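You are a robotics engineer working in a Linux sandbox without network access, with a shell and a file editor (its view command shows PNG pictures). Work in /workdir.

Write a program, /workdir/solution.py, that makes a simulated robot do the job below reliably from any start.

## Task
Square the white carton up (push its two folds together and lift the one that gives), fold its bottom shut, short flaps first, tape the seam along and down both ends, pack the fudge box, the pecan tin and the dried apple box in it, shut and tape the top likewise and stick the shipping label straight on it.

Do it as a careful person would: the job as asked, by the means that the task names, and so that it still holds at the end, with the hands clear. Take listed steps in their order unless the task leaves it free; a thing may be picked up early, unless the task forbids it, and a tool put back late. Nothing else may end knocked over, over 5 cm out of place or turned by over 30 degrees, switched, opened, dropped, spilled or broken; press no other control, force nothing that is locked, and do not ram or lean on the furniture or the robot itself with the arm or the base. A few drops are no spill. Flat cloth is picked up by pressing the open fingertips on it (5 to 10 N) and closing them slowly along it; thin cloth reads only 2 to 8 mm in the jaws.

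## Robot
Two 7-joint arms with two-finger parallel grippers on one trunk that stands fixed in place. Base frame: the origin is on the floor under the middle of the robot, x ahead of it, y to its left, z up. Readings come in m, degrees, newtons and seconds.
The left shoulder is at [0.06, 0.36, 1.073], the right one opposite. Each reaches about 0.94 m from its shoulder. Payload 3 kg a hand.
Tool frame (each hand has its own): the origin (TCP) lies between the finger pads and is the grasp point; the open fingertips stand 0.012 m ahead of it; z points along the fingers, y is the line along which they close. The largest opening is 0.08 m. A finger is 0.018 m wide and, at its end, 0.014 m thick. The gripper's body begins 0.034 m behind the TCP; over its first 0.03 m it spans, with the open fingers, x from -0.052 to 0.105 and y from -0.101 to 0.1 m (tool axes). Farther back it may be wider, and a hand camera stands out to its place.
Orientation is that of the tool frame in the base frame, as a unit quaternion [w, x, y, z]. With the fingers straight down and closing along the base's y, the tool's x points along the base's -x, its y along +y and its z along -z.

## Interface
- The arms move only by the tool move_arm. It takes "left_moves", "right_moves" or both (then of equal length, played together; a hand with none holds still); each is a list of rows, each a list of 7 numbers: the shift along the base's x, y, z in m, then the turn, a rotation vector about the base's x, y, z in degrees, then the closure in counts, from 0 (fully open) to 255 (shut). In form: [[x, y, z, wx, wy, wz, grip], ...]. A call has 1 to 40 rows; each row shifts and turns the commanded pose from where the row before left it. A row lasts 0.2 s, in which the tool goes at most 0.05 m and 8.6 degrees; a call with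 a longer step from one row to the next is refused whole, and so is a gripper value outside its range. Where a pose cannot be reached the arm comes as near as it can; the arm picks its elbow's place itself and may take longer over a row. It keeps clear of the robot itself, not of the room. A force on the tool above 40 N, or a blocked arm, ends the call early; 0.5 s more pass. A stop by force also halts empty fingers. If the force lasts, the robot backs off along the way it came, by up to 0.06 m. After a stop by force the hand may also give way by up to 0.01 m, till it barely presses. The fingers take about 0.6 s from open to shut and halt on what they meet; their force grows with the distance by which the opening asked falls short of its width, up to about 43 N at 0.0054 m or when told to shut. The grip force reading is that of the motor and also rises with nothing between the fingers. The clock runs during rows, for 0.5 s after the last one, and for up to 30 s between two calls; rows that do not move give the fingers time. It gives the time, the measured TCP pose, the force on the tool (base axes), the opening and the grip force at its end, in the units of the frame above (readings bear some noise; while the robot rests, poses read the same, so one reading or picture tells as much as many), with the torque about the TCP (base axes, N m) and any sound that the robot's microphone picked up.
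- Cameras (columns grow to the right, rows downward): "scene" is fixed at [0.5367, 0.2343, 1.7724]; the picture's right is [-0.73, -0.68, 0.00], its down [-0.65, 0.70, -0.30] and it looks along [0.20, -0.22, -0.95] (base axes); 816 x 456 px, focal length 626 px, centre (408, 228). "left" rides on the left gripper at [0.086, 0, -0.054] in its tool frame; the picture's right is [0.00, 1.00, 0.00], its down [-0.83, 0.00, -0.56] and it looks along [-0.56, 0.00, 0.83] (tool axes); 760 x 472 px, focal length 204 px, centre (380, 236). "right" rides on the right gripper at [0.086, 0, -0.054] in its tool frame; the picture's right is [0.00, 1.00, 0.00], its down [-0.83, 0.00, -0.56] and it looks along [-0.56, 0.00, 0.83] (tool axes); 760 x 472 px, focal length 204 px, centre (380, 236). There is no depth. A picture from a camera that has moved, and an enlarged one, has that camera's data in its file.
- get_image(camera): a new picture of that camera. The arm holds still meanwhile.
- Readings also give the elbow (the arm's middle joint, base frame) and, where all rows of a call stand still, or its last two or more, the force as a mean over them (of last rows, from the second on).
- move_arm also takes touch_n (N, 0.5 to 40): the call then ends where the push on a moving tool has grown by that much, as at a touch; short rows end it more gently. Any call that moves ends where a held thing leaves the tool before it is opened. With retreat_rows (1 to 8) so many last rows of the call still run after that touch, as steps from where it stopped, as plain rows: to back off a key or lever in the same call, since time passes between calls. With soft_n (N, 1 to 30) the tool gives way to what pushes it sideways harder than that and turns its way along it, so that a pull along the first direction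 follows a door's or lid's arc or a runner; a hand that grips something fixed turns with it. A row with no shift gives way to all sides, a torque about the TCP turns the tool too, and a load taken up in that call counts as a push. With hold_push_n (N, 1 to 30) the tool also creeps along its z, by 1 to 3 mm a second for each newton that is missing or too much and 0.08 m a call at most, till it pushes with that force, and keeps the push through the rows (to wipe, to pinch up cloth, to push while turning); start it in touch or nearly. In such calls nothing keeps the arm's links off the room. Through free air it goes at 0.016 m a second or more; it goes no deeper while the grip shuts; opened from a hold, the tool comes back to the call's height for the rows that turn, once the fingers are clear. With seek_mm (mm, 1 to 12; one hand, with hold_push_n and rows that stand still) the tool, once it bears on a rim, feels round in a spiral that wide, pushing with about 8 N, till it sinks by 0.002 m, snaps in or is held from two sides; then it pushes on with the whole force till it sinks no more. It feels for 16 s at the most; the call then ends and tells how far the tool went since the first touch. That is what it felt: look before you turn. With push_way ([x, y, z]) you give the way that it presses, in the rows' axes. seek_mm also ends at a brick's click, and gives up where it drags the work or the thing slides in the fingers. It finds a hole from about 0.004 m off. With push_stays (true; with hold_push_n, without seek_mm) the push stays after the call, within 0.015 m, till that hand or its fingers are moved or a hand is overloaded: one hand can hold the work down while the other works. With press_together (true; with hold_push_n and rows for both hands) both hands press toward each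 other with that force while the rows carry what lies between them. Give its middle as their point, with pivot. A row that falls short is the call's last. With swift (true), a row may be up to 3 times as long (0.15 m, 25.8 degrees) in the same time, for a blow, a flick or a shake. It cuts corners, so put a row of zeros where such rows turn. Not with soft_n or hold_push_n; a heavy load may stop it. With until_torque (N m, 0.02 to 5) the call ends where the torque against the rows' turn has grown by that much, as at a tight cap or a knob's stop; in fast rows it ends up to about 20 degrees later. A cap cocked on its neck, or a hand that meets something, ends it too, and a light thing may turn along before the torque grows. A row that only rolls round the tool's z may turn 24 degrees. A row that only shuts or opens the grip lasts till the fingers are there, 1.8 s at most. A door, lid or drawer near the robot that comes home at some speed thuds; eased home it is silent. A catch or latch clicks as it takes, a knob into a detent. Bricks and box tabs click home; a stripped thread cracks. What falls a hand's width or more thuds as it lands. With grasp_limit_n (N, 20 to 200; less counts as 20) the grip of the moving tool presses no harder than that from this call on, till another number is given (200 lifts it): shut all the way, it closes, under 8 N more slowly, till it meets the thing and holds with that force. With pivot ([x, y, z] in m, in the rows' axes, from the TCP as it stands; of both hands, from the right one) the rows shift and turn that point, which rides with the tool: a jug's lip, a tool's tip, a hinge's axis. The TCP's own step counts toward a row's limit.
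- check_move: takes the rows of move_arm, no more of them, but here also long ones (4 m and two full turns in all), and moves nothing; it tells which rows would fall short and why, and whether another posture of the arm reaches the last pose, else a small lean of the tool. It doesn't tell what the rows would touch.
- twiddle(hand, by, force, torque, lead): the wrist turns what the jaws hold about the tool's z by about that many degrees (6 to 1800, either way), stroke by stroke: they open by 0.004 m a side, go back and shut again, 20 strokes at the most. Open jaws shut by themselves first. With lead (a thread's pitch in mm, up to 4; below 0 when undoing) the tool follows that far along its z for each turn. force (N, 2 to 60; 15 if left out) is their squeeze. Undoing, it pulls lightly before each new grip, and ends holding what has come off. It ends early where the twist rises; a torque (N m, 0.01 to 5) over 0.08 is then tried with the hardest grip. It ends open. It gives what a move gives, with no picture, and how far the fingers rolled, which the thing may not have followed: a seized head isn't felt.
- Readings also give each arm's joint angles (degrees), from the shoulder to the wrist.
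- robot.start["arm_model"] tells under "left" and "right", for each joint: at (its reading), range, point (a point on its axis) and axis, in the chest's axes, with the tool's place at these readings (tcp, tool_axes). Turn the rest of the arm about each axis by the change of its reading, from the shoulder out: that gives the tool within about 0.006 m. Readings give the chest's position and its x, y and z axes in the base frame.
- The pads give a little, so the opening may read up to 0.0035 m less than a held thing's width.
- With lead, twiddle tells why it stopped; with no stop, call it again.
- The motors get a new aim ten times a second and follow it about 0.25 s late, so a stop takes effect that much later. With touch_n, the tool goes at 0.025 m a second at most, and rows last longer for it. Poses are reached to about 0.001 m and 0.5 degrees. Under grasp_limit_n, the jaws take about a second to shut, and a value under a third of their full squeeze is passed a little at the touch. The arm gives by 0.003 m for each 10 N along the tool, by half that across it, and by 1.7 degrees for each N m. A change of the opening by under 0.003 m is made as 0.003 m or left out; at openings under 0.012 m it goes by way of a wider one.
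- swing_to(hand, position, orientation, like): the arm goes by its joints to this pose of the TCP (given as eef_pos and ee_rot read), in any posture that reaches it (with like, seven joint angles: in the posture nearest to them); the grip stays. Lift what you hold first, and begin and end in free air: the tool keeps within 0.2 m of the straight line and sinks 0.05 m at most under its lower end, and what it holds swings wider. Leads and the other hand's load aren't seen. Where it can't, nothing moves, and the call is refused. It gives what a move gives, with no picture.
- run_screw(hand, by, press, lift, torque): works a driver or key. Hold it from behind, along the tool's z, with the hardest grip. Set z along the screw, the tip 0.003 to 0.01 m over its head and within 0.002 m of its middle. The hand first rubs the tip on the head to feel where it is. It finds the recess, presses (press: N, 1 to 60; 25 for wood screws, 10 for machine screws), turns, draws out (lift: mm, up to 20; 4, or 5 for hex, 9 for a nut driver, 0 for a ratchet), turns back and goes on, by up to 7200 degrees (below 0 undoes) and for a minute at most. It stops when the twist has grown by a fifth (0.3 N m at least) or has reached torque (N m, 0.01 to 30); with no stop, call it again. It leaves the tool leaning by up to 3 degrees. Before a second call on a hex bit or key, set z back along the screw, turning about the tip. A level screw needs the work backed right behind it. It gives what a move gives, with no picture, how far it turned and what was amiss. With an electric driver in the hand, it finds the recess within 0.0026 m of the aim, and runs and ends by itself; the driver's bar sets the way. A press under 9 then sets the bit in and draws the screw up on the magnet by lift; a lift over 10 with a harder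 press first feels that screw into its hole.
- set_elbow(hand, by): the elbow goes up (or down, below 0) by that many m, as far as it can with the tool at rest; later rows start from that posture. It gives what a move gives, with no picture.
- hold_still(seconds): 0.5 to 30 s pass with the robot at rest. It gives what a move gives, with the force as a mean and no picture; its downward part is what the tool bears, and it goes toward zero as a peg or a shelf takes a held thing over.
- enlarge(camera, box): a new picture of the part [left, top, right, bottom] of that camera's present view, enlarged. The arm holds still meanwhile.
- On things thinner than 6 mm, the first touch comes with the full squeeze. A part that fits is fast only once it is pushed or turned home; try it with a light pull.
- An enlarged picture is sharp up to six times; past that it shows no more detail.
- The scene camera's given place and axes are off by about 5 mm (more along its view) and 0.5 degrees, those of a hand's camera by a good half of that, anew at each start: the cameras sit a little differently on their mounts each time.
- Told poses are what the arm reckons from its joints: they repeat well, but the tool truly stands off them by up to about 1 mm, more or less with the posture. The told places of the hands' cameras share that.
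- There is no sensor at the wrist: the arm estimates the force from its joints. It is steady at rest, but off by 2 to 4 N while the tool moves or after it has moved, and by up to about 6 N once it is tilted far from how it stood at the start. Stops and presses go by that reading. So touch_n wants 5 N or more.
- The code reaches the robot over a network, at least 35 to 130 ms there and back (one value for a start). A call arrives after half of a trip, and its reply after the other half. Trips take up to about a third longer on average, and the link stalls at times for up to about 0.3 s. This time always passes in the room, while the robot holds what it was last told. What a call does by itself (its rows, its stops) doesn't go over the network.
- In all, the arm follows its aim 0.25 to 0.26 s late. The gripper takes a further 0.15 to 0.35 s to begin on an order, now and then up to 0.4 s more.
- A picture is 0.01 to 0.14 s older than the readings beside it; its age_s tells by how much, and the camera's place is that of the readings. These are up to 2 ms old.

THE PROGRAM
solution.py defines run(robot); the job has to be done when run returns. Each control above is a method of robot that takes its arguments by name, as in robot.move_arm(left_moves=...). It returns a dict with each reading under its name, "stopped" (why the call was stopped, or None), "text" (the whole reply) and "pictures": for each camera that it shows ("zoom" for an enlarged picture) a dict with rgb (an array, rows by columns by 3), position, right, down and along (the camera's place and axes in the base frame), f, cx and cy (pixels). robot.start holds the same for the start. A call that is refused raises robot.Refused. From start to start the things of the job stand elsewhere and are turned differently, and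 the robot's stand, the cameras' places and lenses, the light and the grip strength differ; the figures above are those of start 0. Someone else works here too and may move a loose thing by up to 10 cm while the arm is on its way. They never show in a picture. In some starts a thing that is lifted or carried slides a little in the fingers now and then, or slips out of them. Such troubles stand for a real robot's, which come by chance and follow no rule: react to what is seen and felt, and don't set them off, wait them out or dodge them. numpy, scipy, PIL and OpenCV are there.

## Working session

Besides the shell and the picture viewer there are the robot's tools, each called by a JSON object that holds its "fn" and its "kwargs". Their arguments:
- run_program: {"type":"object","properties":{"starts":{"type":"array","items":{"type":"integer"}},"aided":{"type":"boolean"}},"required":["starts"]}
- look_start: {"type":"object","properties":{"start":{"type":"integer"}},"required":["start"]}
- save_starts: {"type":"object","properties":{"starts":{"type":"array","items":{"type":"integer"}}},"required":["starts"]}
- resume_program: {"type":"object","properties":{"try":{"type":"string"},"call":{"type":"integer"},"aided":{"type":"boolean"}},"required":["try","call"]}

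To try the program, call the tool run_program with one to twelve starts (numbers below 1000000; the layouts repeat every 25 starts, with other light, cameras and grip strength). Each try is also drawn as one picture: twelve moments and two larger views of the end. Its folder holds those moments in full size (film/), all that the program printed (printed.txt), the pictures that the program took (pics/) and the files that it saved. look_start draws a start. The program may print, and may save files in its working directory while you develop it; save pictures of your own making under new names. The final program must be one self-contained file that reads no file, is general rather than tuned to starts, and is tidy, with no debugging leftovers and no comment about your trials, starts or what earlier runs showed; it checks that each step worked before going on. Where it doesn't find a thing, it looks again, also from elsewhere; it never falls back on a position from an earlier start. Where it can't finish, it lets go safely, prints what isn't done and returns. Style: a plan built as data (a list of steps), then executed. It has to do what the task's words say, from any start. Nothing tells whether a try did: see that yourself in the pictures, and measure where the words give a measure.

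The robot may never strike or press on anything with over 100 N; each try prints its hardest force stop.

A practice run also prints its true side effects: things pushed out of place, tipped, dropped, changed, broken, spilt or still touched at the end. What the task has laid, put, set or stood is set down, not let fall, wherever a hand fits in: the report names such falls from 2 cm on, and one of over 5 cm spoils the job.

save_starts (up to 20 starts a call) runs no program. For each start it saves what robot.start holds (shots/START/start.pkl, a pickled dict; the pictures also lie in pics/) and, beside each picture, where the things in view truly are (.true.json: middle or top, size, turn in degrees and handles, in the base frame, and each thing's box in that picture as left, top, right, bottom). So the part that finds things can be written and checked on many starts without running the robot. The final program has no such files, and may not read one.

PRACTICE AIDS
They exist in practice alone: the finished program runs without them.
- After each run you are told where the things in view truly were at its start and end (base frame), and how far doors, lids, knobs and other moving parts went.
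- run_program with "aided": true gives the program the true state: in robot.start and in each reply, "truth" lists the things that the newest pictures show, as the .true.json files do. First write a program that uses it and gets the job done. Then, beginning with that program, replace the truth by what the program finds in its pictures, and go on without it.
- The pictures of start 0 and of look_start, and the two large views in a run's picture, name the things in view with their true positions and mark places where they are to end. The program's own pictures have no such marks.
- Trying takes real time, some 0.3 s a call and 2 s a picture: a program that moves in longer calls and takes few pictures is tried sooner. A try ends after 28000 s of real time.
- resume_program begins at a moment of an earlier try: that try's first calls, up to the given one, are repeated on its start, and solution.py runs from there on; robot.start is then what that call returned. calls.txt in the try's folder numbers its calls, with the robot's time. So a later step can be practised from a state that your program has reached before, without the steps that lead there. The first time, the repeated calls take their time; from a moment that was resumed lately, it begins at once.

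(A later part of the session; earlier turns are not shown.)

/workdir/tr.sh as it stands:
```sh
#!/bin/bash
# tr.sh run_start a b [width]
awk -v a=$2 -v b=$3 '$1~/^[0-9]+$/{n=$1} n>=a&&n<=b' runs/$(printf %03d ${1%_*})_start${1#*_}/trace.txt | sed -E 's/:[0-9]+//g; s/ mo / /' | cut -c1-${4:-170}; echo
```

```bash
cd /workdir && cat src/a_base.py
```

```text
"""Square up a flat carton, shut and tape its bottom, pack it, shut and tape its top and label it.

Lengths are in metres and angles in degrees. Heights count from the table top. Each thing has its
own frame (a Place); in the carton's, x runs across it away from the robot and y along it to the left.
"""
import math
from collections import Counter, namedtuple
from contextlib import suppress
from functools import partial
from itertools import islice, product

import cv2
import numpy as np
from scipy.spatial.transform import Rotation

X, Y, Z = np.eye(3)
LEFT, RIGHT = 1, -1
HANDS = (LEFT, RIGHT)
NAME = {LEFT: "left", RIGHT: "right"}
TABLE_TOP = 0.74 * Z


class Trouble(Exception):
    """A step did not go as it should."""


# ---------------------------------------------------------------- geometry

def cos(angle):
    return math.cos(math.radians(angle))


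def sin(angle):
    return math.sin(math.radians(angle))


def wrap(angle, period=360):
    return (angle + period / 2) % period - period / 2


def bearing(v):
    return math.degrees(math.atan2(v[1], v[0]))


def vec(*values):
    return np.array(values, float)


def unit(v):
    return v / np.linalg.norm(v)


def rot(axis, angle):
    return cv2.Rodrigues(axis * math.radians(angle))[0]


def rotvec(R):
    return Rotation.from_matrix(R).as_rotvec(degrees=True)


def sweep(start, end, step):
    """Evenly spaced values from start to end, at most step apart."""
    return np.linspace(start, end, math.ceil(abs(end - start) / step) + 1)


def lean(side, angle):
    """Tool axes of a hand that leans out to that side from upright, its camera on the inside."""
    along = -Z * cos(angle) - side * Y * sin(angle)
    camera = Z * sin(angle) - side * Y * cos(angle)
    return np.column_stack([camera, np.cross(along, camera), along])


def reaching(angle):
    """Tool axes of a hand that points along x by that angle from straight down, its camera ahead."""
    return rot(Z, -90) @ lean(RIGHT, angle)


def block(xs, ys, zs):
    return np.array([(x, y, z) for x in xs for y in ys for z in zs], float)


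def lattice(sides, spacing):
    return block(*(sweep(*ends, spacing) for ends in sides))


def drum(x, y, radius, zs):
    return np.array([(x + radius * cos(a), y + radius * sin(a), z) for a in range(0, 360, 20) for z in zs])


class Pose(namedtuple("Pose", "p R w")):
    """A hand's position, axes and jaw opening."""

    def moved(self, shift):
        return Pose(self.p + shift, self.R, self.w)

    def turned(self, R):
        return Pose(R @ self.p, R @ self.R, self.w)

    def backed(self, distance):
        return self.moved(-distance * self.R[:, 2])

    def jaws(self, opening):
        return Pose(self.p, self.R, opening)


class Place(namedtuple("Place", "x y yaw")):
    """A frame that lies on the table."""

    def point(self, p):
        return np.asarray(p) @ rot(Z, self.yaw).T + (self.x, self.y, 0)

    def local(self, p):
        return (np.asarray(p) - (self.x, self.y, 0)) @ rot(Z, self.yaw)

    @property
    def inverse(self):
        return Place(*self.local((0, 0, 0))[:2], -self.yaw)

    def pose(self, pose):
        return pose.turned(rot(Z, self.yaw)).moved((self.x, self.y, 0))

    def shifted(self, x, y, turn=0):
        return Place(*self.point((x, y, 0))[:2], self.yaw + turn)

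    def toward(self, other, part):
        return Place(*(a + (b - a) * part for a, b in zip(self, other)))

    def distance(self, other):
        return math.hypot(self[0] - other[0], self[1] - other[1])


BASE = Place(0, 0, 0)


# ---------------------------------------------------------------- the robot

TIP, PAD, FINGER, OPEN = 0.0115, 0.009, 0.014, 0.08
HAND_BODY = [
    ((-0.022, 0.022), (-0.103, 0.103), (-0.11, -0.037)),
    ((-0.052, -0.028), (-0.016, 0.016), (-0.083, -0.048)),
    ((0.072, 0.112), (-0.016, 0.016), (-0.088, -0.052)),
    ((-0.042, 0.042), (-0.042, 0.042), (-0.29, -0.11)),
]
HAND_POINTS = np.vstack([lattice(sides, 0.02) for sides in HAND_BODY])
ELBOW_OUT = vec(-40, 40, 45, 105, 70, 60, 35)
EASY, CLEAR = 3, 0.22
AMONG_THINGS, GENTLE_STEP = 0.07, 0.012
POSTURES = [ELBOW_OUT, vec(0, 45, 0, 85, 0, 50, -40), vec(0, 45, 0, 85, 0, 50, -160)]


def finger_blocks(opening):
    half = opening / 2
    return [((-PAD, PAD), (side * (half + inner), side * (half + outer)), zs) for side in (1, -1)
            for inner, outer, zs in ((0, FINGER, (-0.008, TIP)), (0.005, 0.025, (-0.04, -0.02)))]


def hand_points(pose):
    return np.vstack([HAND_POINTS] + [block(*sides) for sides in finger_blocks(pose.w)]) @ pose.R.T + pose.p


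def tip_at(point, R, edge, opening):
    """The pose that puts the line x = edge of the fingertips at the point."""
    return Pose(point - R @ vec(edge, 0, TIP), R, opening)


def jacobian(tool, points, axes):
    return np.vstack([np.cross(axes, tool - points).T, 0.3 * axes.T])


class Arm:
    """An arm's kinematics."""

    def __init__(self, model, chest, chest_axes):
        turn = np.array(chest_axes, float).T
        self.zero = np.array(model["at"], float)
        self.low, self.high = np.array(model["range"], float).T + ((2,), (-2,))
        self.points = np.array(model["point"]) @ turn.T + chest
        self.axes = np.array([unit(turn @ axis) for axis in model["axis"]])
        self.tcp = turn @ model["tcp"] + chest
        self.tool = Rotation.from_matrix(turn @ np.array(model["tool_axes"]).T).as_matrix()
        self.shoulder = self.points[0]

    def forward(self, joints):
        """The tool's position and axes, and each joint's point and axis."""
        R, shift = np.eye(3), np.zeros(3)
        points, axes = np.empty((2, 7, 3))
        for i, angle in enumerate(joints - self.zero):
            points[i], axes[i] = R @ self.points[i] + shift, R @ self.axes[i]
            R = R @ rot(self.axes[i], angle)
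            shift = points[i] - R @ self.points[i]
        return R @ self.tcp + shift, R @ self.tool, points, axes

    def solve(self, pose, joints, rounds=25, keep_elbow=False):
        """Joint angles near the given ones that reach the pose, and by how much they miss it."""
        joints = np.array(joints, float)
        for _ in range(rounds):
            p, R, points, axes = self.forward(joints)
            error = np.r_[pose.p - p, 0.3 * cv2.Rodrigues(pose.R @ R.T)[0].ravel()]
            miss = np.linalg.norm(error)
            if miss < 3e-4:
                break
            error *= min(1, 0.08 / miss)
            rates = jacobian(p, points, axes)
            rates[:, 2] *= not keep_elbow
            for _ in range(2):
                change = rates.T @ np.linalg.solve(rates @ rates.T + 4e-4 * np.eye(6), error)
                stuck = np.where(change < 0, joints <= self.low, joints >= self.high)
                if not stuck.any():
                    break
                rates[:, stuck] = 0
            joints = np.clip(joints + np.degrees(change), self.low, self.high)
        return joints, miss

    def margin(self, joints):
        return np.minimum(joints - self.low, self.high - joints).min()

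    def follow(self, poses, joints):
        """The joint angles after tracking the poses, and the strain of that: over EASY the arm may fall short."""
        strain = 0
        for pose in poses:
            reached, miss = self.solve(pose, joints)
            leap, margin = np.abs(reached - joints).max(), self.margin(reached)
            strain = max(strain, 2000 * max(0, miss - 0.0005) + 0.1 * max(0, leap - 25) + 0.15 * max(0, 15 - margin))
            joints = reached
        return joints, strain

    def swivel(self, pose, joints, way):
        """The postures for the pose that follow one another as the elbow swings one way."""
        postures, heading = [], way * np.eye(7)[2]
        for _ in range(12):
            p, _, points, axes = self.forward(joints)
            idle = np.linalg.svd(jacobian(p, points, axes))[2][-1]
            heading = idle * np.sign(idle @ heading)
            joints, miss = self.solve(pose, np.clip(joints + 15 * heading, self.low, self.high))
            if miss > 0.001 or abs(joints[0]) > 115:
                break
            postures.append(joints)
        return postures

    def reaches(self, pose):
        """Whether some posture takes the pose well within the joints' ranges."""
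        found = (self.solve(pose, start, 50) for start in POSTURES)
        return self.slack(pose) > 0.004 and any(miss < 0.001 and self.margin(joints) > 6 for joints, miss in found)

    def slack(self, pose):
        """How much farther the arm could stretch at this pose."""
        x, y, z = ((self.shoulder - pose.backed(0.21).p) @ pose.R).T
        return 0.718 - np.hypot(np.hypot(x, y) - 0.088, z)

    def drawn_in(self, pose):
        """The pose, moved level toward the shoulder if it would stretch the arm out."""
        return pose.moved(unit((self.shoulder - pose.backed(0.21).p) * (1, 1, 0)) * max(0, 0.012 - self.slack(pose)))


def between(start, end, long_way=False):
    """Poses that tip the tool over by the shortest way and roll it the short or the long way round."""
    axis = np.cross(start.R[:, 2], end.R[:, 2])
    tilt = math.degrees(math.atan2(np.linalg.norm(axis), start.R[:, 2] @ end.R[:, 2]))
    axis = unit(axis) if tilt > 1e-3 else X
    roll = rotvec((rot(axis, tilt) @ start.R).T @ end.R)[2]
    roll -= 360 * np.sign(roll) * long_way
    count = int(max(np.linalg.norm(end.p - start.p) / 0.045, math.hypot(tilt, roll) / 8.3)) + 1
    return [Pose(start.p + (end.p - start.p) * part, rot(axis, tilt * part) @ start.R @ rot(Z, roll * part), end.w)
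            for part in np.arange(1, count + 1) / count]


def line(poses):
    return [pose for start, end in zip(poses, poses[1:]) for pose in between(start, end)]


def over(start, goal, height=0.28):
    """The corners of a way to the goal that keeps at least so high."""
    return [pose.moved(Z * (height - pose.p[2])) for pose in (start, goal) if pose.p[2] < height - 0.01] + [goal]


class Rig:
    """The robot's controls, in terms of poses."""

    def __init__(self, robot):
        self.robot, self.reading = robot, robot.start
        chest = np.array(robot.start["chest position"]) - TABLE_TOP
        self.arms = {h: Arm(robot.start["arm_model"][NAME[h]], chest, robot.start["chest axes"]) for h in HANDS}
        self.aim = {h: self.pose(h) for h in HANDS}

    def read(self, hand, key):
        return np.array(self.reading[f"{NAME[hand]}_{key}"], float)

    def pose(self, hand):
        R = Rotation.from_quat(np.roll(self.read(hand, "ee_rot"), -1)).as_matrix()
        return Pose(self.read(hand, "eef_pos") - TABLE_TOP, R, self.opening(hand))

    def opening(self, hand):
        return float(self.read(hand, "gripper_width"))

    def joints(self, hand):
        return self.read(hand, "joint angles")

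    def force(self, hand):
        return self.read(hand, "mean force" if f"{NAME[hand]}_mean force" in self.reading else "force")

    def give(self, hand):
        """How far the hand is held off its aim."""
        return self.pose(hand).p - self.aim[hand].p

    def resync(self, hands):
        for hand in hands:
            self.aim[hand] = self.pose(hand).jaws(self.aim[hand].w)

    def note(self, reading):
        self.reading = reading
        if reading["stopped"]:
            self.resync(HANDS)
            raise Trouble(f"a move was stopped ({reading['stopped']})")

    def move(self, place, paths, step=0.04, turn=8, **options):
        """Take each hand in straight lines through its poses, which are given in the place's frame."""
        rows = {hand: [] for hand in paths}
        for i in range(max(map(len, paths.values()))):
            legs, needs = {}, [1]
            for hand, path in paths.items():
                start, end = self.aim[hand], place.pose(path[min(i, len(path) - 1)])
                legs[hand], self.aim[hand] = np.r_[end.p - start.p, rotvec(end.R @ start.R.T)], end
                sinking = -legs[hand][2] * (hand_points(end)[:, 2].min() < AMONG_THINGS)
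                needs += np.linalg.norm(legs[hand][:3]) / step, np.linalg.norm(legs[hand][3:]) / turn, sinking / GENTLE_STEP
            count = math.ceil(max(needs) - 1e-6)
            for hand, leg in legs.items():
                closure = float(np.clip(255 * (1 - self.aim[hand].w / OPEN), 0, 255))
                rows[hand] += [(leg / count).tolist() + [closure]] * count
        for first in range(0, max(map(len, rows.values())), 40):
            moves = {f"{NAME[hand]}_moves": rows[hand][first:first + 40] for hand in paths}
            self.note(self.robot.move_arm(**moves, **options))
        short = [hand for hand in paths if np.linalg.norm(self.give(hand)) > 0.025]
        if short:
            self.resync(short)
            raise Trouble(f"the {NAME[short[0]]} hand fell short of its aim")

    def route(self, hand, poses, then=(), direct=False):
        """A way through the poses that suits the joints, also for the poses that follow then, and its strain."""
        arm, legs = self.arms[hand], list(zip([self.aim[hand], *poses], poses))
        turning = np.argmax([np.linalg.norm(rotvec(end.R @ start.R.T)) for start, end in legs])
        choices = []
        for long_way in (False, True):
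            path = [pose for index, leg in enumerate(legs) for pose in between(*leg, long_way and index == turning)]
            path[:-1] = [arm.drawn_in(pose) if pose.p[2] > CLEAR else pose for pose in path[:-1]]
            joints, strain = arm.follow(path + line([poses[-1], *then]), self.joints(hand))
            choices.append((strain + 2.5 * long_way + 0.3 * max(0, abs(joints[6] + 45) - 150), long_way, path, strain))
            if direct or choices[0][0] < 2.5:
                break
        return min(choices)[2:]

    def fly(self, place, paths, then=None, direct=False):
        """Go fast through free air, in a way that also suits the paths that follow then."""
        routes, later = {}, {}
        for hand, path in paths.items():
            later[hand] = [place.pose(pose) for pose in then[hand]] if then else []
            route = self.route(hand, [place.pose(pose) for pose in path], later[hand], direct)[0]
            self.limber(hand, route + later[hand])
            routes[hand] = self.vault(hand, route, later[hand])
        self.move(BASE, routes, 0.049, 8.5)
        for hand, route in routes.items():
            if np.linalg.norm(self.give(hand)) > 0.006 or np.linalg.norm(rotvec(self.pose(hand).R.T @ route[-1].R)) > 2.5:
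                self.resync([hand])
                self.move(BASE, {hand: route[-1:]})
            self.limber(hand, later[hand])

    def swing(self, hand, pose, like):
        """Go by the joints to the pose, in the posture nearest to the given one; tell whether there was a way to it."""
        orientation = np.roll(Rotation.from_matrix(pose.R).as_quat(), 1)
        try:
            self.note(self.robot.swing_to(hand=NAME[hand], position=(pose.p + TABLE_TOP).tolist(),
                                          orientation=orientation.tolist(), like=like.tolist()))
        except self.robot.Refused:
            return False
        self.aim[hand] = pose.jaws(self.aim[hand].w)
        return True

    def settle(self, hand, posture):
        """Take the posture where the hand is, unless the arm nearly has it."""
        if np.abs(self.joints(hand) - posture).max() > 40:
            self.swing(hand, self.aim[hand], posture)

    def limber(self, hand, poses):
        """If the coming poses would strain the arm and the hand is well clear, swing the elbow to where it suits them."""
        arm, joints, start = self.arms[hand], self.joints(hand), self.aim[hand]
        path = line([start, *poses])
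        least, best = arm.follow(path, joints)[1], []
        for way in (1, -1) if least > EASY / 2 and start.p[2] > CLEAR else ():
            postures = arm.swivel(start, joints, way)
            for count in range(2, len(postures) + 1, 2):
                if (cost := arm.follow(path, postures[count - 1])[1] + 0.2 * count) < least:
                    least, best = cost, postures[:count]
        for posture in best[::-4][::-1]:
            self.swing(hand, start, posture)

    def vault(self, hand, route, later):
        """If the route is too much for the arm, go by the joints over its high part. Give what is left of it."""
        arm, high = self.arms[hand], [index for index, pose in enumerate(route) if pose.p[2] > CLEAR]
        later = line([route[-1], *later])
        strain = arm.follow(route + later, self.joints(hand))[1]
        if not high or strain < 2 * EASY:
            return route
        rest = route[high[-1]:]
        postures = [arm.solve(rest[0], start, 60)[0] for start in POSTURES]
        strains = [arm.follow(rest + later, posture)[1] for posture in postures]
        if min(strains) > strain / 2:
            return route
        self.move(BASE, {hand: route[:high[0] + 1]}, 0.049, 8.5)
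        return rest if self.swing(hand, rest[0], postures[np.argmin(strains)]) else route[high[0]:]

    def shift(self, hand, by, step=0.04):
        self.move(BASE, {hand: [self.aim[hand].moved(by)]}, step)

    def grip(self, hands, opening, **options):
        self.move(BASE, {hand: [self.aim[hand].jaws(opening)] for hand in hands}, **options)

    def solids(self, camera):
        """The parts of the robot that may stand in the view of a hand's camera."""
        parts = []
        for hand in HANDS:
            pose, joints = self.pose(hand), self.arms[hand].forward(self.joints(hand))[2]
            fingers = [block(*sides) for sides in finger_blocks(pose.w)]
            near = [np.vstack(fingers[:2]), np.vstack(fingers[2:])]
            if hand != camera:
                near += [block(*sides) for sides in HAND_BODY]
                bulk = block(*[(-0.06, 0.06)] * 3)
                parts.append(np.vstack([joints[3] + bulk, joints[5] + bulk]))
            parts += [points @ pose.R.T + pose.p for points in near]
        return parts

    def picture(self, hand):
        return self.robot.get_image(camera=NAME[hand])["pictures"][NAME[hand]]
```

```bash
cd /workdir && ./tr.sh 73_152 56 90 200 | head -50; ls runs/073_start152/pics | head -40; grep -h "drag<" runs/07[0-3]_*/trace.txt | grep -v travel | cut -c1-130 | head -80
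```

```text
57 133s travel<approach |l p[536 726 145] w79.9 F[0 -1 1] q[-74 27 36 120 -15 34 -45] 
##     see 58 tape gun [-2 0 0]  
59 137s approach<transfer |l p[532 728 70] w59.7 F[-0 -2 1] q[-70 36 30 119 -22 27 -41] 
61 139s take<transfer |l p[536 726 36] w59.7 F[-0 -1 -1] q[-67 40 26 117 -24 24 -40] 
62 142s take<transfer |l p[536 726 35] w22.1 F[0 -2 0] q[-67 40 26 117 -24 24 -39] 
63 143s take<transfer |l p[536 727 55] w22.1 F[2 -0 -4] q[-68 38 28 118 -23 26 -40] 
64 144s carry<set_down |l p[535 745 81] w22.1 F[1 -0 -3] q[-70 36 30 116 -21 30 -43] 
65 147s lower<set_down |l p[535 745 38] w22.1 F[0 0 -1] q[-69 41 28 115 -24 25 -41] 
66 148s set_down<transfer |l p[536 745 37] w60.1 F[1 -1 0] q[-68 41 27 115 -24 26 -41] 
67 149s set_down<transfer |l p[535 745 146] w60.1 F[0 0 -0] q[-75 28 35 117 -16 36 -46] 
68 154s travel<go_home |l p[691 424 302] w79.9 F[2 -1 -0] q[-53 41 42 86 34 87 63] 
69 155s sw travel<drag |l p[692 425 301] w79.9 F[2 -2 -0] q[-38 36 21 85 46 93 56] 
70 158s sw travel<drag |l p[692 425 300] w79.9 F[1 -0 -0] q[6 41 -40 83 74 113 47] 
71 161s travel<drag |l p[605 288 42] w70.0 F[-0 -1 1] q[58 45 -48 122 57 39 83] 
72 163s drag<clear_table |l p[605 288 25] w70.0 F[-5 -0 21] q[56 47 -46 120 58 38 82] 
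73 167s drag<clear_table |l p[677 325 25] w69.0 F[7 -1 17] q[44 52 -42 106 51 43 57] 
74 169s drag<clear_table |l p[674 326 46] w70.0 F[2 1 1] q[46 50 -45 108 51 44 57] 
75 172s travel<go_home |l p[693 423 300] w79.9 F[1 1 -1] q[5 40 -38 83 72 113 47] 
76 176s sw go_home<observe |l p[692 424 300] w79.9 F[1 1 -1] q[-53 42 43 86 33 87 63] 
##     carton 78 [0.671 0.358 4.677] [2 0 0 0 -0] lying err [0 -1 1 1 -5 0 0 0] [0.77 0.   0.01] 
79 182s travel<drag |l p[674 333 42] w70.0 F[1 -1 0] q[-10 38 12 111 -14 32 108] 
80 184s drag<clear_table |l p[674 332 25] w70.6 F[-3 0 16] q[-7 40 9 110 -12 30 106] 
81 186s drag<clear_table |l p[672 331 25] w69.0 F[4 -2 14] q[-8 40 11 111 -14 30 97] 
82 187s drag<clear_table |l p[668 333 46] w70.0 F[-1 -1 0] q[-9 37 11 113 -13 32 96] 
83 191s travel<go_home |l p[691 424 299] w79.9 F[2 1 -0] q[-42 37 26 86 43 92 58] 
##     carton 85 [ 0.671  0.36  -0.781] [2 0 0 0 -0] lying err [-0 -0 0 1 2 0 0 0] [0.76 0.   0.01] 
## 2 square the carton up @85 191s
86 194s sw travel<square_up |r p[528 -63 300] w79.9 F[0 -2 2] q[-65 -5 84 135 90 60 52] 
87 199s travel<square_up |l p[672 570 31] w30.0 F[-1 -0 -0] q[-30 45 9 98 10 44 59] |r p[670 149 36] w31.4 F[-0 -1 2] q[35 63 4 67 20 39 113] 
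88 201s square_up |l p[672 570 14] w30.4 F[-1 -1 5] q[-30 48 9 97 10 43 58] |r p[670 149 17] w31.4 F[0 -2 2] q[35 66 4 65 20 39 113] 
89 204s square_up |l p[672 556 14] w30.4 F[-2 12 2] q[-28 47 9 99 10 41 60] |r p[672 165 35] w31.4 F[1 -14 1] q[37 66 3 61 19 42 115] 
90 212s square_up |l p[672 427 32] w30.4 F[-0 7 -1] q[-45 59 30 91 33 67 45] |r p[671 168 162] w31.4 F[1 -2 8] q[38 53 -0 66 21 50 117] 

000_left.json
000_left.png
000_right.json
000_right.png
000_scene.json
000_scene.png
002_left.json
002_left.png
003_right.json
003_right.png
009_right.json
009_right.png
011_right.json
011_right.png
026_right.json
026_right.png
028_right.json
028_right.png
042_left.json
042_left.png
045_left.json
045_left.png
072_left.json
072_left.png
073_right.json
073_right.png
076_left.json
076_left.png
078_left.json
078_left.png
099_left.json
099_left.png
100_right.json
100_right.png
107_left.json
107_left.png
108_right.json
108_right.png
124_left.json
124_left.png
```

```bash
cd /workdir && cat tr.sh; grep -l "drag<" runs/*/trace.txt runs/*/log.txt | tail -20; grep -h " drag<" runs/0[5-7]*/log.txt | cut -c1-150 | head -70
```

```text
#!/bin/bash
# tr.sh run_start a b [width]
awk -v a=$2 -v b=$3 '$1~/^[0-9]+$/{n=$1} n>=a&&n<=b' runs/$(printf %03d ${1%_*})_start${1#*_}/trace.txt | sed -E 's/:[0-9]+//g; s/ mo / /' | cut -c1-${4:-170}; echo
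```

```bash
cd /workdir && grep -H " drag:[0-9]*<" runs/0[5-7]*/trace.txt | sed -E 's/:[0-9]+</</g; s/runs\///; s/\/trace.txt//' | cut -c1-110 | head -90
```

```text
054_start10:18 33s mo drag<clear_table:1106 |l p[742 181 22] w69.9 F[-8 3 17] q[4 54 13 86 -15 43 100] 
054_start10:19 36s mo drag<clear_table:1106 |l p[697 245 21] w69.3 F[7 3 15] q[1 44 10 102 -12 34 107] 
054_start10:20 37s mo drag<clear_table:1106 |l p[692 244 43] w69.9 F[1 -0 -1] q[1 41 10 104 -11 35 107] 
054_start20:28 58s mo drag<clear_table:1106 |l p[680 258 22] w70.1 F[-3 2 18] q[-26 51 37 104 -46 41 -32] 
054_start20:29 66s mo drag<clear_table:1106 |l p[669 538 22] w69.4 F[5 -1 12] q[-30 44 14 105 -18 34 61] 
054_start20:30 68s mo drag<clear_table:1106 |l p[617 550 22] w69.4 F[5 2 14] q[-28 37 8 116 -12 27 79] 
054_start20:31 69s mo drag<clear_table:1106 |l p[613 548 43] w70.0 F[0 -0 0] q[-28 34 9 118 -11 28 78] 
054_start20:36 79s mo drag<clear_table:1106 |l p[610 499 21] w70.0 F[-7 0 21] q[-30 36 14 120 -20 26 10] 
054_start20:37 86s mo drag<clear_table:1106 |l p[586 589 21] w69.6 F[2 3 14] q[-22 36 -2 120 2 25 65] 
054_start20:38 88s mo drag<clear_table:1106 |l p[582 587 43] w70.0 F[-2 0 -1] q[-22 32 -2 122 2 26 65] 
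054_start20:43 97s mo drag<clear_table:1106 |l p[586 558 21] w70.0 F[-6 -1 20] q[-21 34 0 122 -0 23 24] 
054_start20:44 102s mo drag<clear_table:1106 |l p[598 577 21] w69.4 F[5 1 15] q[-13 37 -8 118 10 26 61] 
054_start20:45 103s mo drag<clear_table:1106 |l p[595 576 43] w70.0 F[-1 1 -0] q[-12 33 -9 120 10 28 61] 
054_start23:18 34s mo drag<clear_table:1106 |l p[725 146 21] w70.2 F[-4 2 17] q[5 53 15 88 -18 42 101] 
054_start23:19 36s mo drag<clear_table:1106 |l p[726 222 21] w69.9 F[-1 -6 13] q[-2 50 15 93 -18 39 96] 
054_start23:20 38s mo drag<clear_table:1106 |l p[723 226 43] w69.9 F[-1 -0 0] q[-2 47 16 95 -18 41 96] 
054_start8:17 41s mo drag<clear_table:1106 |l p[681 222 21] w70.3 F[-5 1 15] q[21 43 -8 105 12 32 101] 
054_start8:18 43s mo drag<clear_table:1106 |l p[695 262 21] w69.9 F[-5 -1 14] q[16 44 -8 104 10 33 92] 
054_start8:19 44s mo drag<clear_table:1106 |l p[694 263 43] w69.9 F[0 1 -1] q[17 41 -8 105 10 35 92] 
055_start12:7 13s mo drag<clear_table:1106 |l p[691 233 22] w70.3 F[-8 3 17] q[19 44 -8 103 11 33 96] 
055_start12:8 14s mo drag<clear_table:1106 |l p[695 251 22] w69.9 F[-5 -4 15] q[18 44 -8 103 11 33 93] 
055_start12:9 16s mo drag<clear_table:1106 |l p[693 253 44] w69.9 F[-1 3 -1] q[18 41 -9 105 10 35 93] 
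061_start10:19 42s mo drag<clear_table:1420 |l p[740 179 22] w70.5 F[-2 5 16] q[3 53 14 86 -17 42 102] 
061_start10:20 44s mo drag<clear_table:1420 |l p[695 243 21] w69.3 F[6 2 14] q[-1 45 12 103 -15 34 110] 
061_start10:21 46s mo drag<clear_table:1420 |l p[691 242 43] w69.9 F[1 -0 2] q[2 41 9 105 -10 34 107] 
061_start23:31 64s mo drag<clear_table:1420 |l p[723 145 21] w70.2 F[-4 3 12] q[4 53 17 88 -20 42 103] 
061_start23:32 66s mo drag<clear_table:1420 |l p[723 222 21] w69.9 F[-0 -6 11] q[-4 50 17 94 -21 39 98] 
061_start23:33 67s mo drag<clear_table:1420 |l p[722 225 44] w69.9 F[-0 -0 0] q[-4 47 18 95 -20 41 97] 
061_start4:20 43s mo drag<clear_table:1420 |l p[770 236 21] w70.2 F[-6 1 13] q[-2 56 15 80 -17 45 102] 
061_start4:21 45s mo drag<clear_table:1420 |l p[737 258 21] w69.6 F[4 3 11] q[-3 50 13 92 -16 40 107] 
061_start4:22 46s mo drag<clear_table:1420 |l p[734 257 44] w70.0 F[1 2 -0] q[-4 47 15 94 -16 41 108] 
061_start6:51 125s mo drag<clear_table:1420 |l p[606 402 21] w70.1 F[-8 2 17] q[4 33 -7 125 11 22 107] 
061_start6:52 128s mo drag<clear_table:1420 |l p[628 457 21] w69.8 F[-7 0 16] q[-2 36 -7 119 9 25 84] 
061_start6:53 129s mo drag<clear_table:1420 |l p[627 457 43] w70.1 F[1 2 -2] q[-2 33 -8 120 8 27 85] 
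061_start6:59 142s mo drag<clear_table:1420 |l p[623 449 21] w70.1 F[-5 1 14] q[-17 35 7 120 -9 25 103] 
061_start6:60 143s mo drag<clear_table:1420 |l p[618 452 22] w70.7 F[-3 -2 15] q[-18 35 8 122 -10 24 98] 
061_start6:61 145s mo drag<clear_table:1420 |l p[616 453 44] w70.1 F[-2 1 -0] q[-18 32 8 123 -10 26 97] 
063_start11:42 104s mo drag<clear_table:1607 |l p[786 410 22] w70.1 F[-1 0 16] q[-20 59 21 78 -24 48 85] 
063_start11:43 105s mo drag<clear_table:1607 |l p[769 409 22] w69.4 F[8 -1 14] q[-22 56 22 84 -26 45 86] 
063_start11:44 106s mo drag<clear_table:1607 |l p[765 409 43] w70.0 F[-0 0 2] q[-22 53 22 86 -25 46 86] 
063_start20:39 99s mo drag<clear_table:1607 |l p[679 252 21] w70.2 F[-7 2 17] q[-27 52 39 104 -48 42 -30] 
063_start20:40 107s mo drag<clear_table:1607 |l p[698 547 21] w69.5 F[4 -4 13] q[-30 48 15 97 -20 38 57] 
063_start20:41 109s mo drag<clear_table:1607 |l p[647 564 22] w69.5 F[5 0 13] q[-30 41 10 108 -14 32 75] 
063_start20:42 110s mo drag<clear_table:1607 |l p[643 563 44] w70.0 F[-2 1 0] q[-32 38 12 110 -14 33 75] 
063_start20:47 122s mo drag<clear_table:1607 |l p[633 511 22] w70.0 F[-6 -2 18] q[-35 40 19 115 -25 29 8] 
063_start20:48 129s mo drag<clear_table:1607 |l p[619 587 21] w69.6 F[5 2 12] q[-25 39 3 113 -4 28 66] 
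063_start20:49 130s mo drag<clear_table:1607 |l p[615 586 44] w70.0 F[-1 2 -1] q[-26 35 3 115 -4 30 66] 
063_start20:54 140s mo drag<clear_table:1607 |l p[615 557 21] w69.8 F[-7 -1 18] q[-26 37 6 116 -8 27 27] 
063_start20:55 146s mo drag<clear_table:1607 |l p[631 563 21] w69.5 F[5 1 11] q[-17 39 -3 113 3 28 64] 
063_start20:56 147s mo drag<clear_table:1607 |l p[628 562 44] w70.0 F[-0 0 -1] q[-16 36 -3 114 3 30 64] 
063_start20:81 202s mo drag<clear_table:1607 |l p[623 558 21] w69.8 F[-7 -2 15] q[-17 38 -2 114 3 28 40] 
063_start20:82 206s mo drag<clear_table:1607 |l p[637 553 21] w69.6 F[2 1 12] q[-11 40 -7 112 9 29 60] 
063_start20:83 207s mo drag<clear_table:1607 |l p[634 552 44] w70.0 F[-2 -0 -1] q[-10 36 -8 114 9 31 60] 
063_start23:20 44s mo drag<clear_table:1607 |l p[723 144 21] w70.2 F[-6 2 16] q[5 53 16 88 -18 42 102] 
063_start23:21 46s mo drag<clear_table:1607 |l p[725 220 21] w69.9 F[1 -6 13] q[-2 50 15 93 -17 39 96] 
063_start23:22 47s mo drag<clear_table:1607 |l p[722 224 43] w69.9 F[0 -0 0] q[-3 47 16 95 -18 40 96] 
063_start6:64 137s mo drag<clear_table:1607 |l p[608 398 21] w70.1 F[-9 1 18] q[6 33 -8 125 13 22 105] 
063_start6:65 140s mo drag<clear_table:1607 |l p[660 475 21] w70.4 F[-3 1 15] q[-6 40 -5 112 7 29 80] 
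063_start6:66 142s mo drag<clear_table:1607 |l p[659 475 41] w70.1 F[-0 1 -1] q[-5 37 -6 113 7 31 80] 
063_start6:72 155s mo drag<clear_table:1607 |l p[656 473 21] w70.1 F[-8 0 17] q[-25 40 13 112 -17 30 98] 
063_start6:73 156s mo drag<clear_table:1607 |l p[643 473 21] w69.4 F[-4 -2 15] q[-26 39 14 115 -17 28 96] 
063_start6:74 158s mo drag<clear_table:1607 |l p[641 474 44] w70.1 F[-1 0 0] q[-27 36 15 116 -18 30 96] 
063_start6:79 169s mo drag<clear_table:1607 |l p[644 474 21] w70.1 F[-6 1 15] q[-23 39 11 115 -14 28 97] 
063_start6:80 170s mo drag<clear_table:1607 |l p[651 475 21] w70.4 F[-5 -0 15] q[-23 40 12 113 -15 29 94] 
063_start6:81 171s mo drag<clear_table:1607 |l p[650 475 43] w70.1 F[-1 2 -2] q[-24 36 12 114 -14 30 93] 
064_start12:10 20s mo drag<clear_table:1621 |l p[693 77 25] w69.9 F[-6 3 17] q[45 54 -25 89 30 44 98] 
064_start12:11 21s mo drag<clear_table:1621 |l p[694 94 25] w69.9 F[-1 -5 14] q[45 54 -26 90 32 43 96] 
064_start12:12 22s mo drag<clear_table:1621 |l p[692 98 46] w69.9 F[-1 2 -3] q[46 51 -27 92 30 45 96] 
064_start12:19 39s mo drag<clear_table:1621 |l p[690 97 25] w70.3 F[-6 2 17] q[45 53 -25 92 30 43 96] 
064_start12:20 40s mo drag<clear_table:1621 |l p[690 96 25] w70.3 F[-2 2 16] q[44 53 -25 92 30 42 96] 
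064_start12:21 41s mo drag<clear_table:1621 |l p[689 97 46] w69.9 F[-1 3 -1] q[45 50 -26 93 29 44 96] 
064_start13:46 112s mo drag<clear_table:1621 |l p[762 259 24] w70.2 F[-5 1 17] q[18 54 -12 85 14 43 101] 
064_start13:47 114s mo drag<clear_table:1621 |l p[702 258 24] w69.6 F[6 -3 14] q[20 45 -11 102 14 35 96] 
064_start13:48 116s mo drag<clear_table:1621 |l p[698 259 46] w69.9 F[1 0 1] q[20 42 -12 104 14 36 95] 
064_start14:35 76s mo drag<clear_table:1621 |l p[740 41 25] w70.2 F[-4 2 12] q[46 67 -33 67 37 56 100] 
064_start14:36 79s mo drag<clear_table:1621 |l p[721 98 25] w69.8 F[3 -5 14] q[48 60 -34 82 40 50 92] 
064_start14:37 80s mo drag<clear_table:1621 |l p[719 101 47] w70.0 F[-0 0 -0] q[49 57 -35 84 39 51 92] 
064_start16:64 135s mo drag<clear_table:1621 |l p[722 258 25] w70.6 F[-6 2 15] q[26 49 -19 96 23 39 101] 
064_start16:65 137s mo drag<clear_table:1621 |l p[718 255 25] w69.4 F[3 -5 15] q[24 48 -16 97 20 38 88] 
064_start16:66 138s mo drag<clear_table:1621 |l p[715 258 46] w70.0 F[1 -1 -2] q[24 45 -17 99 19 39 87] 
064_start16:73 153s mo drag<clear_table:1621 |l p[720 262 25] w69.7 F[-7 -2 14] q[18 47 -10 97 13 37 99] 
064_start16:74 155s mo drag<clear_table:1621 |l p[718 261 25] w69.7 F[3 -4 13] q[17 47 -9 98 11 37 92] 
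064_start16:75 156s mo drag<clear_table:1621 |l p[715 262 46] w70.0 F[-1 -0 -3] q[17 43 -9 100 11 38 92] 
064_start16:82 172s mo drag<clear_table:1621 |l p[718 262 25] w70.0 F[-3 0 13] q[18 47 -10 98 12 37 96] 
064_start16:83 174s mo drag<clear_table:1621 |l p[717 260 25] w69.7 F[1 -3 11] q[17 46 -9 98 11 36 92] 
064_start16:84 175s mo drag<clear_table:1621 |l p[714 263 46] w70.0 F[2 -2 -3] q[17 43 -9 100 11 38 92] 
064_start20:45 103s mo drag<clear_table:1621 |l p[623 398 25] w70.1 F[-7 2 21] q[-46 45 40 118 -51 36 -40] 
064_start20:46 112s mo drag<clear_table:1621 |l p[599 413 25] w69.7 F[-5 3 17] q[-26 34 18 126 -26 24 69] 
064_start20:47 114s mo drag<clear_table:1621 |l p[610 409 25] w70.2 F[-4 2 17] q[-19 34 12 124 -18 24 92] 
064_start20:48 115s mo drag<clear_table:1621 |l p[608 408 47] w70.0 F[-0 1 -0] q[-22 30 15 126 -18 26 93] 
```

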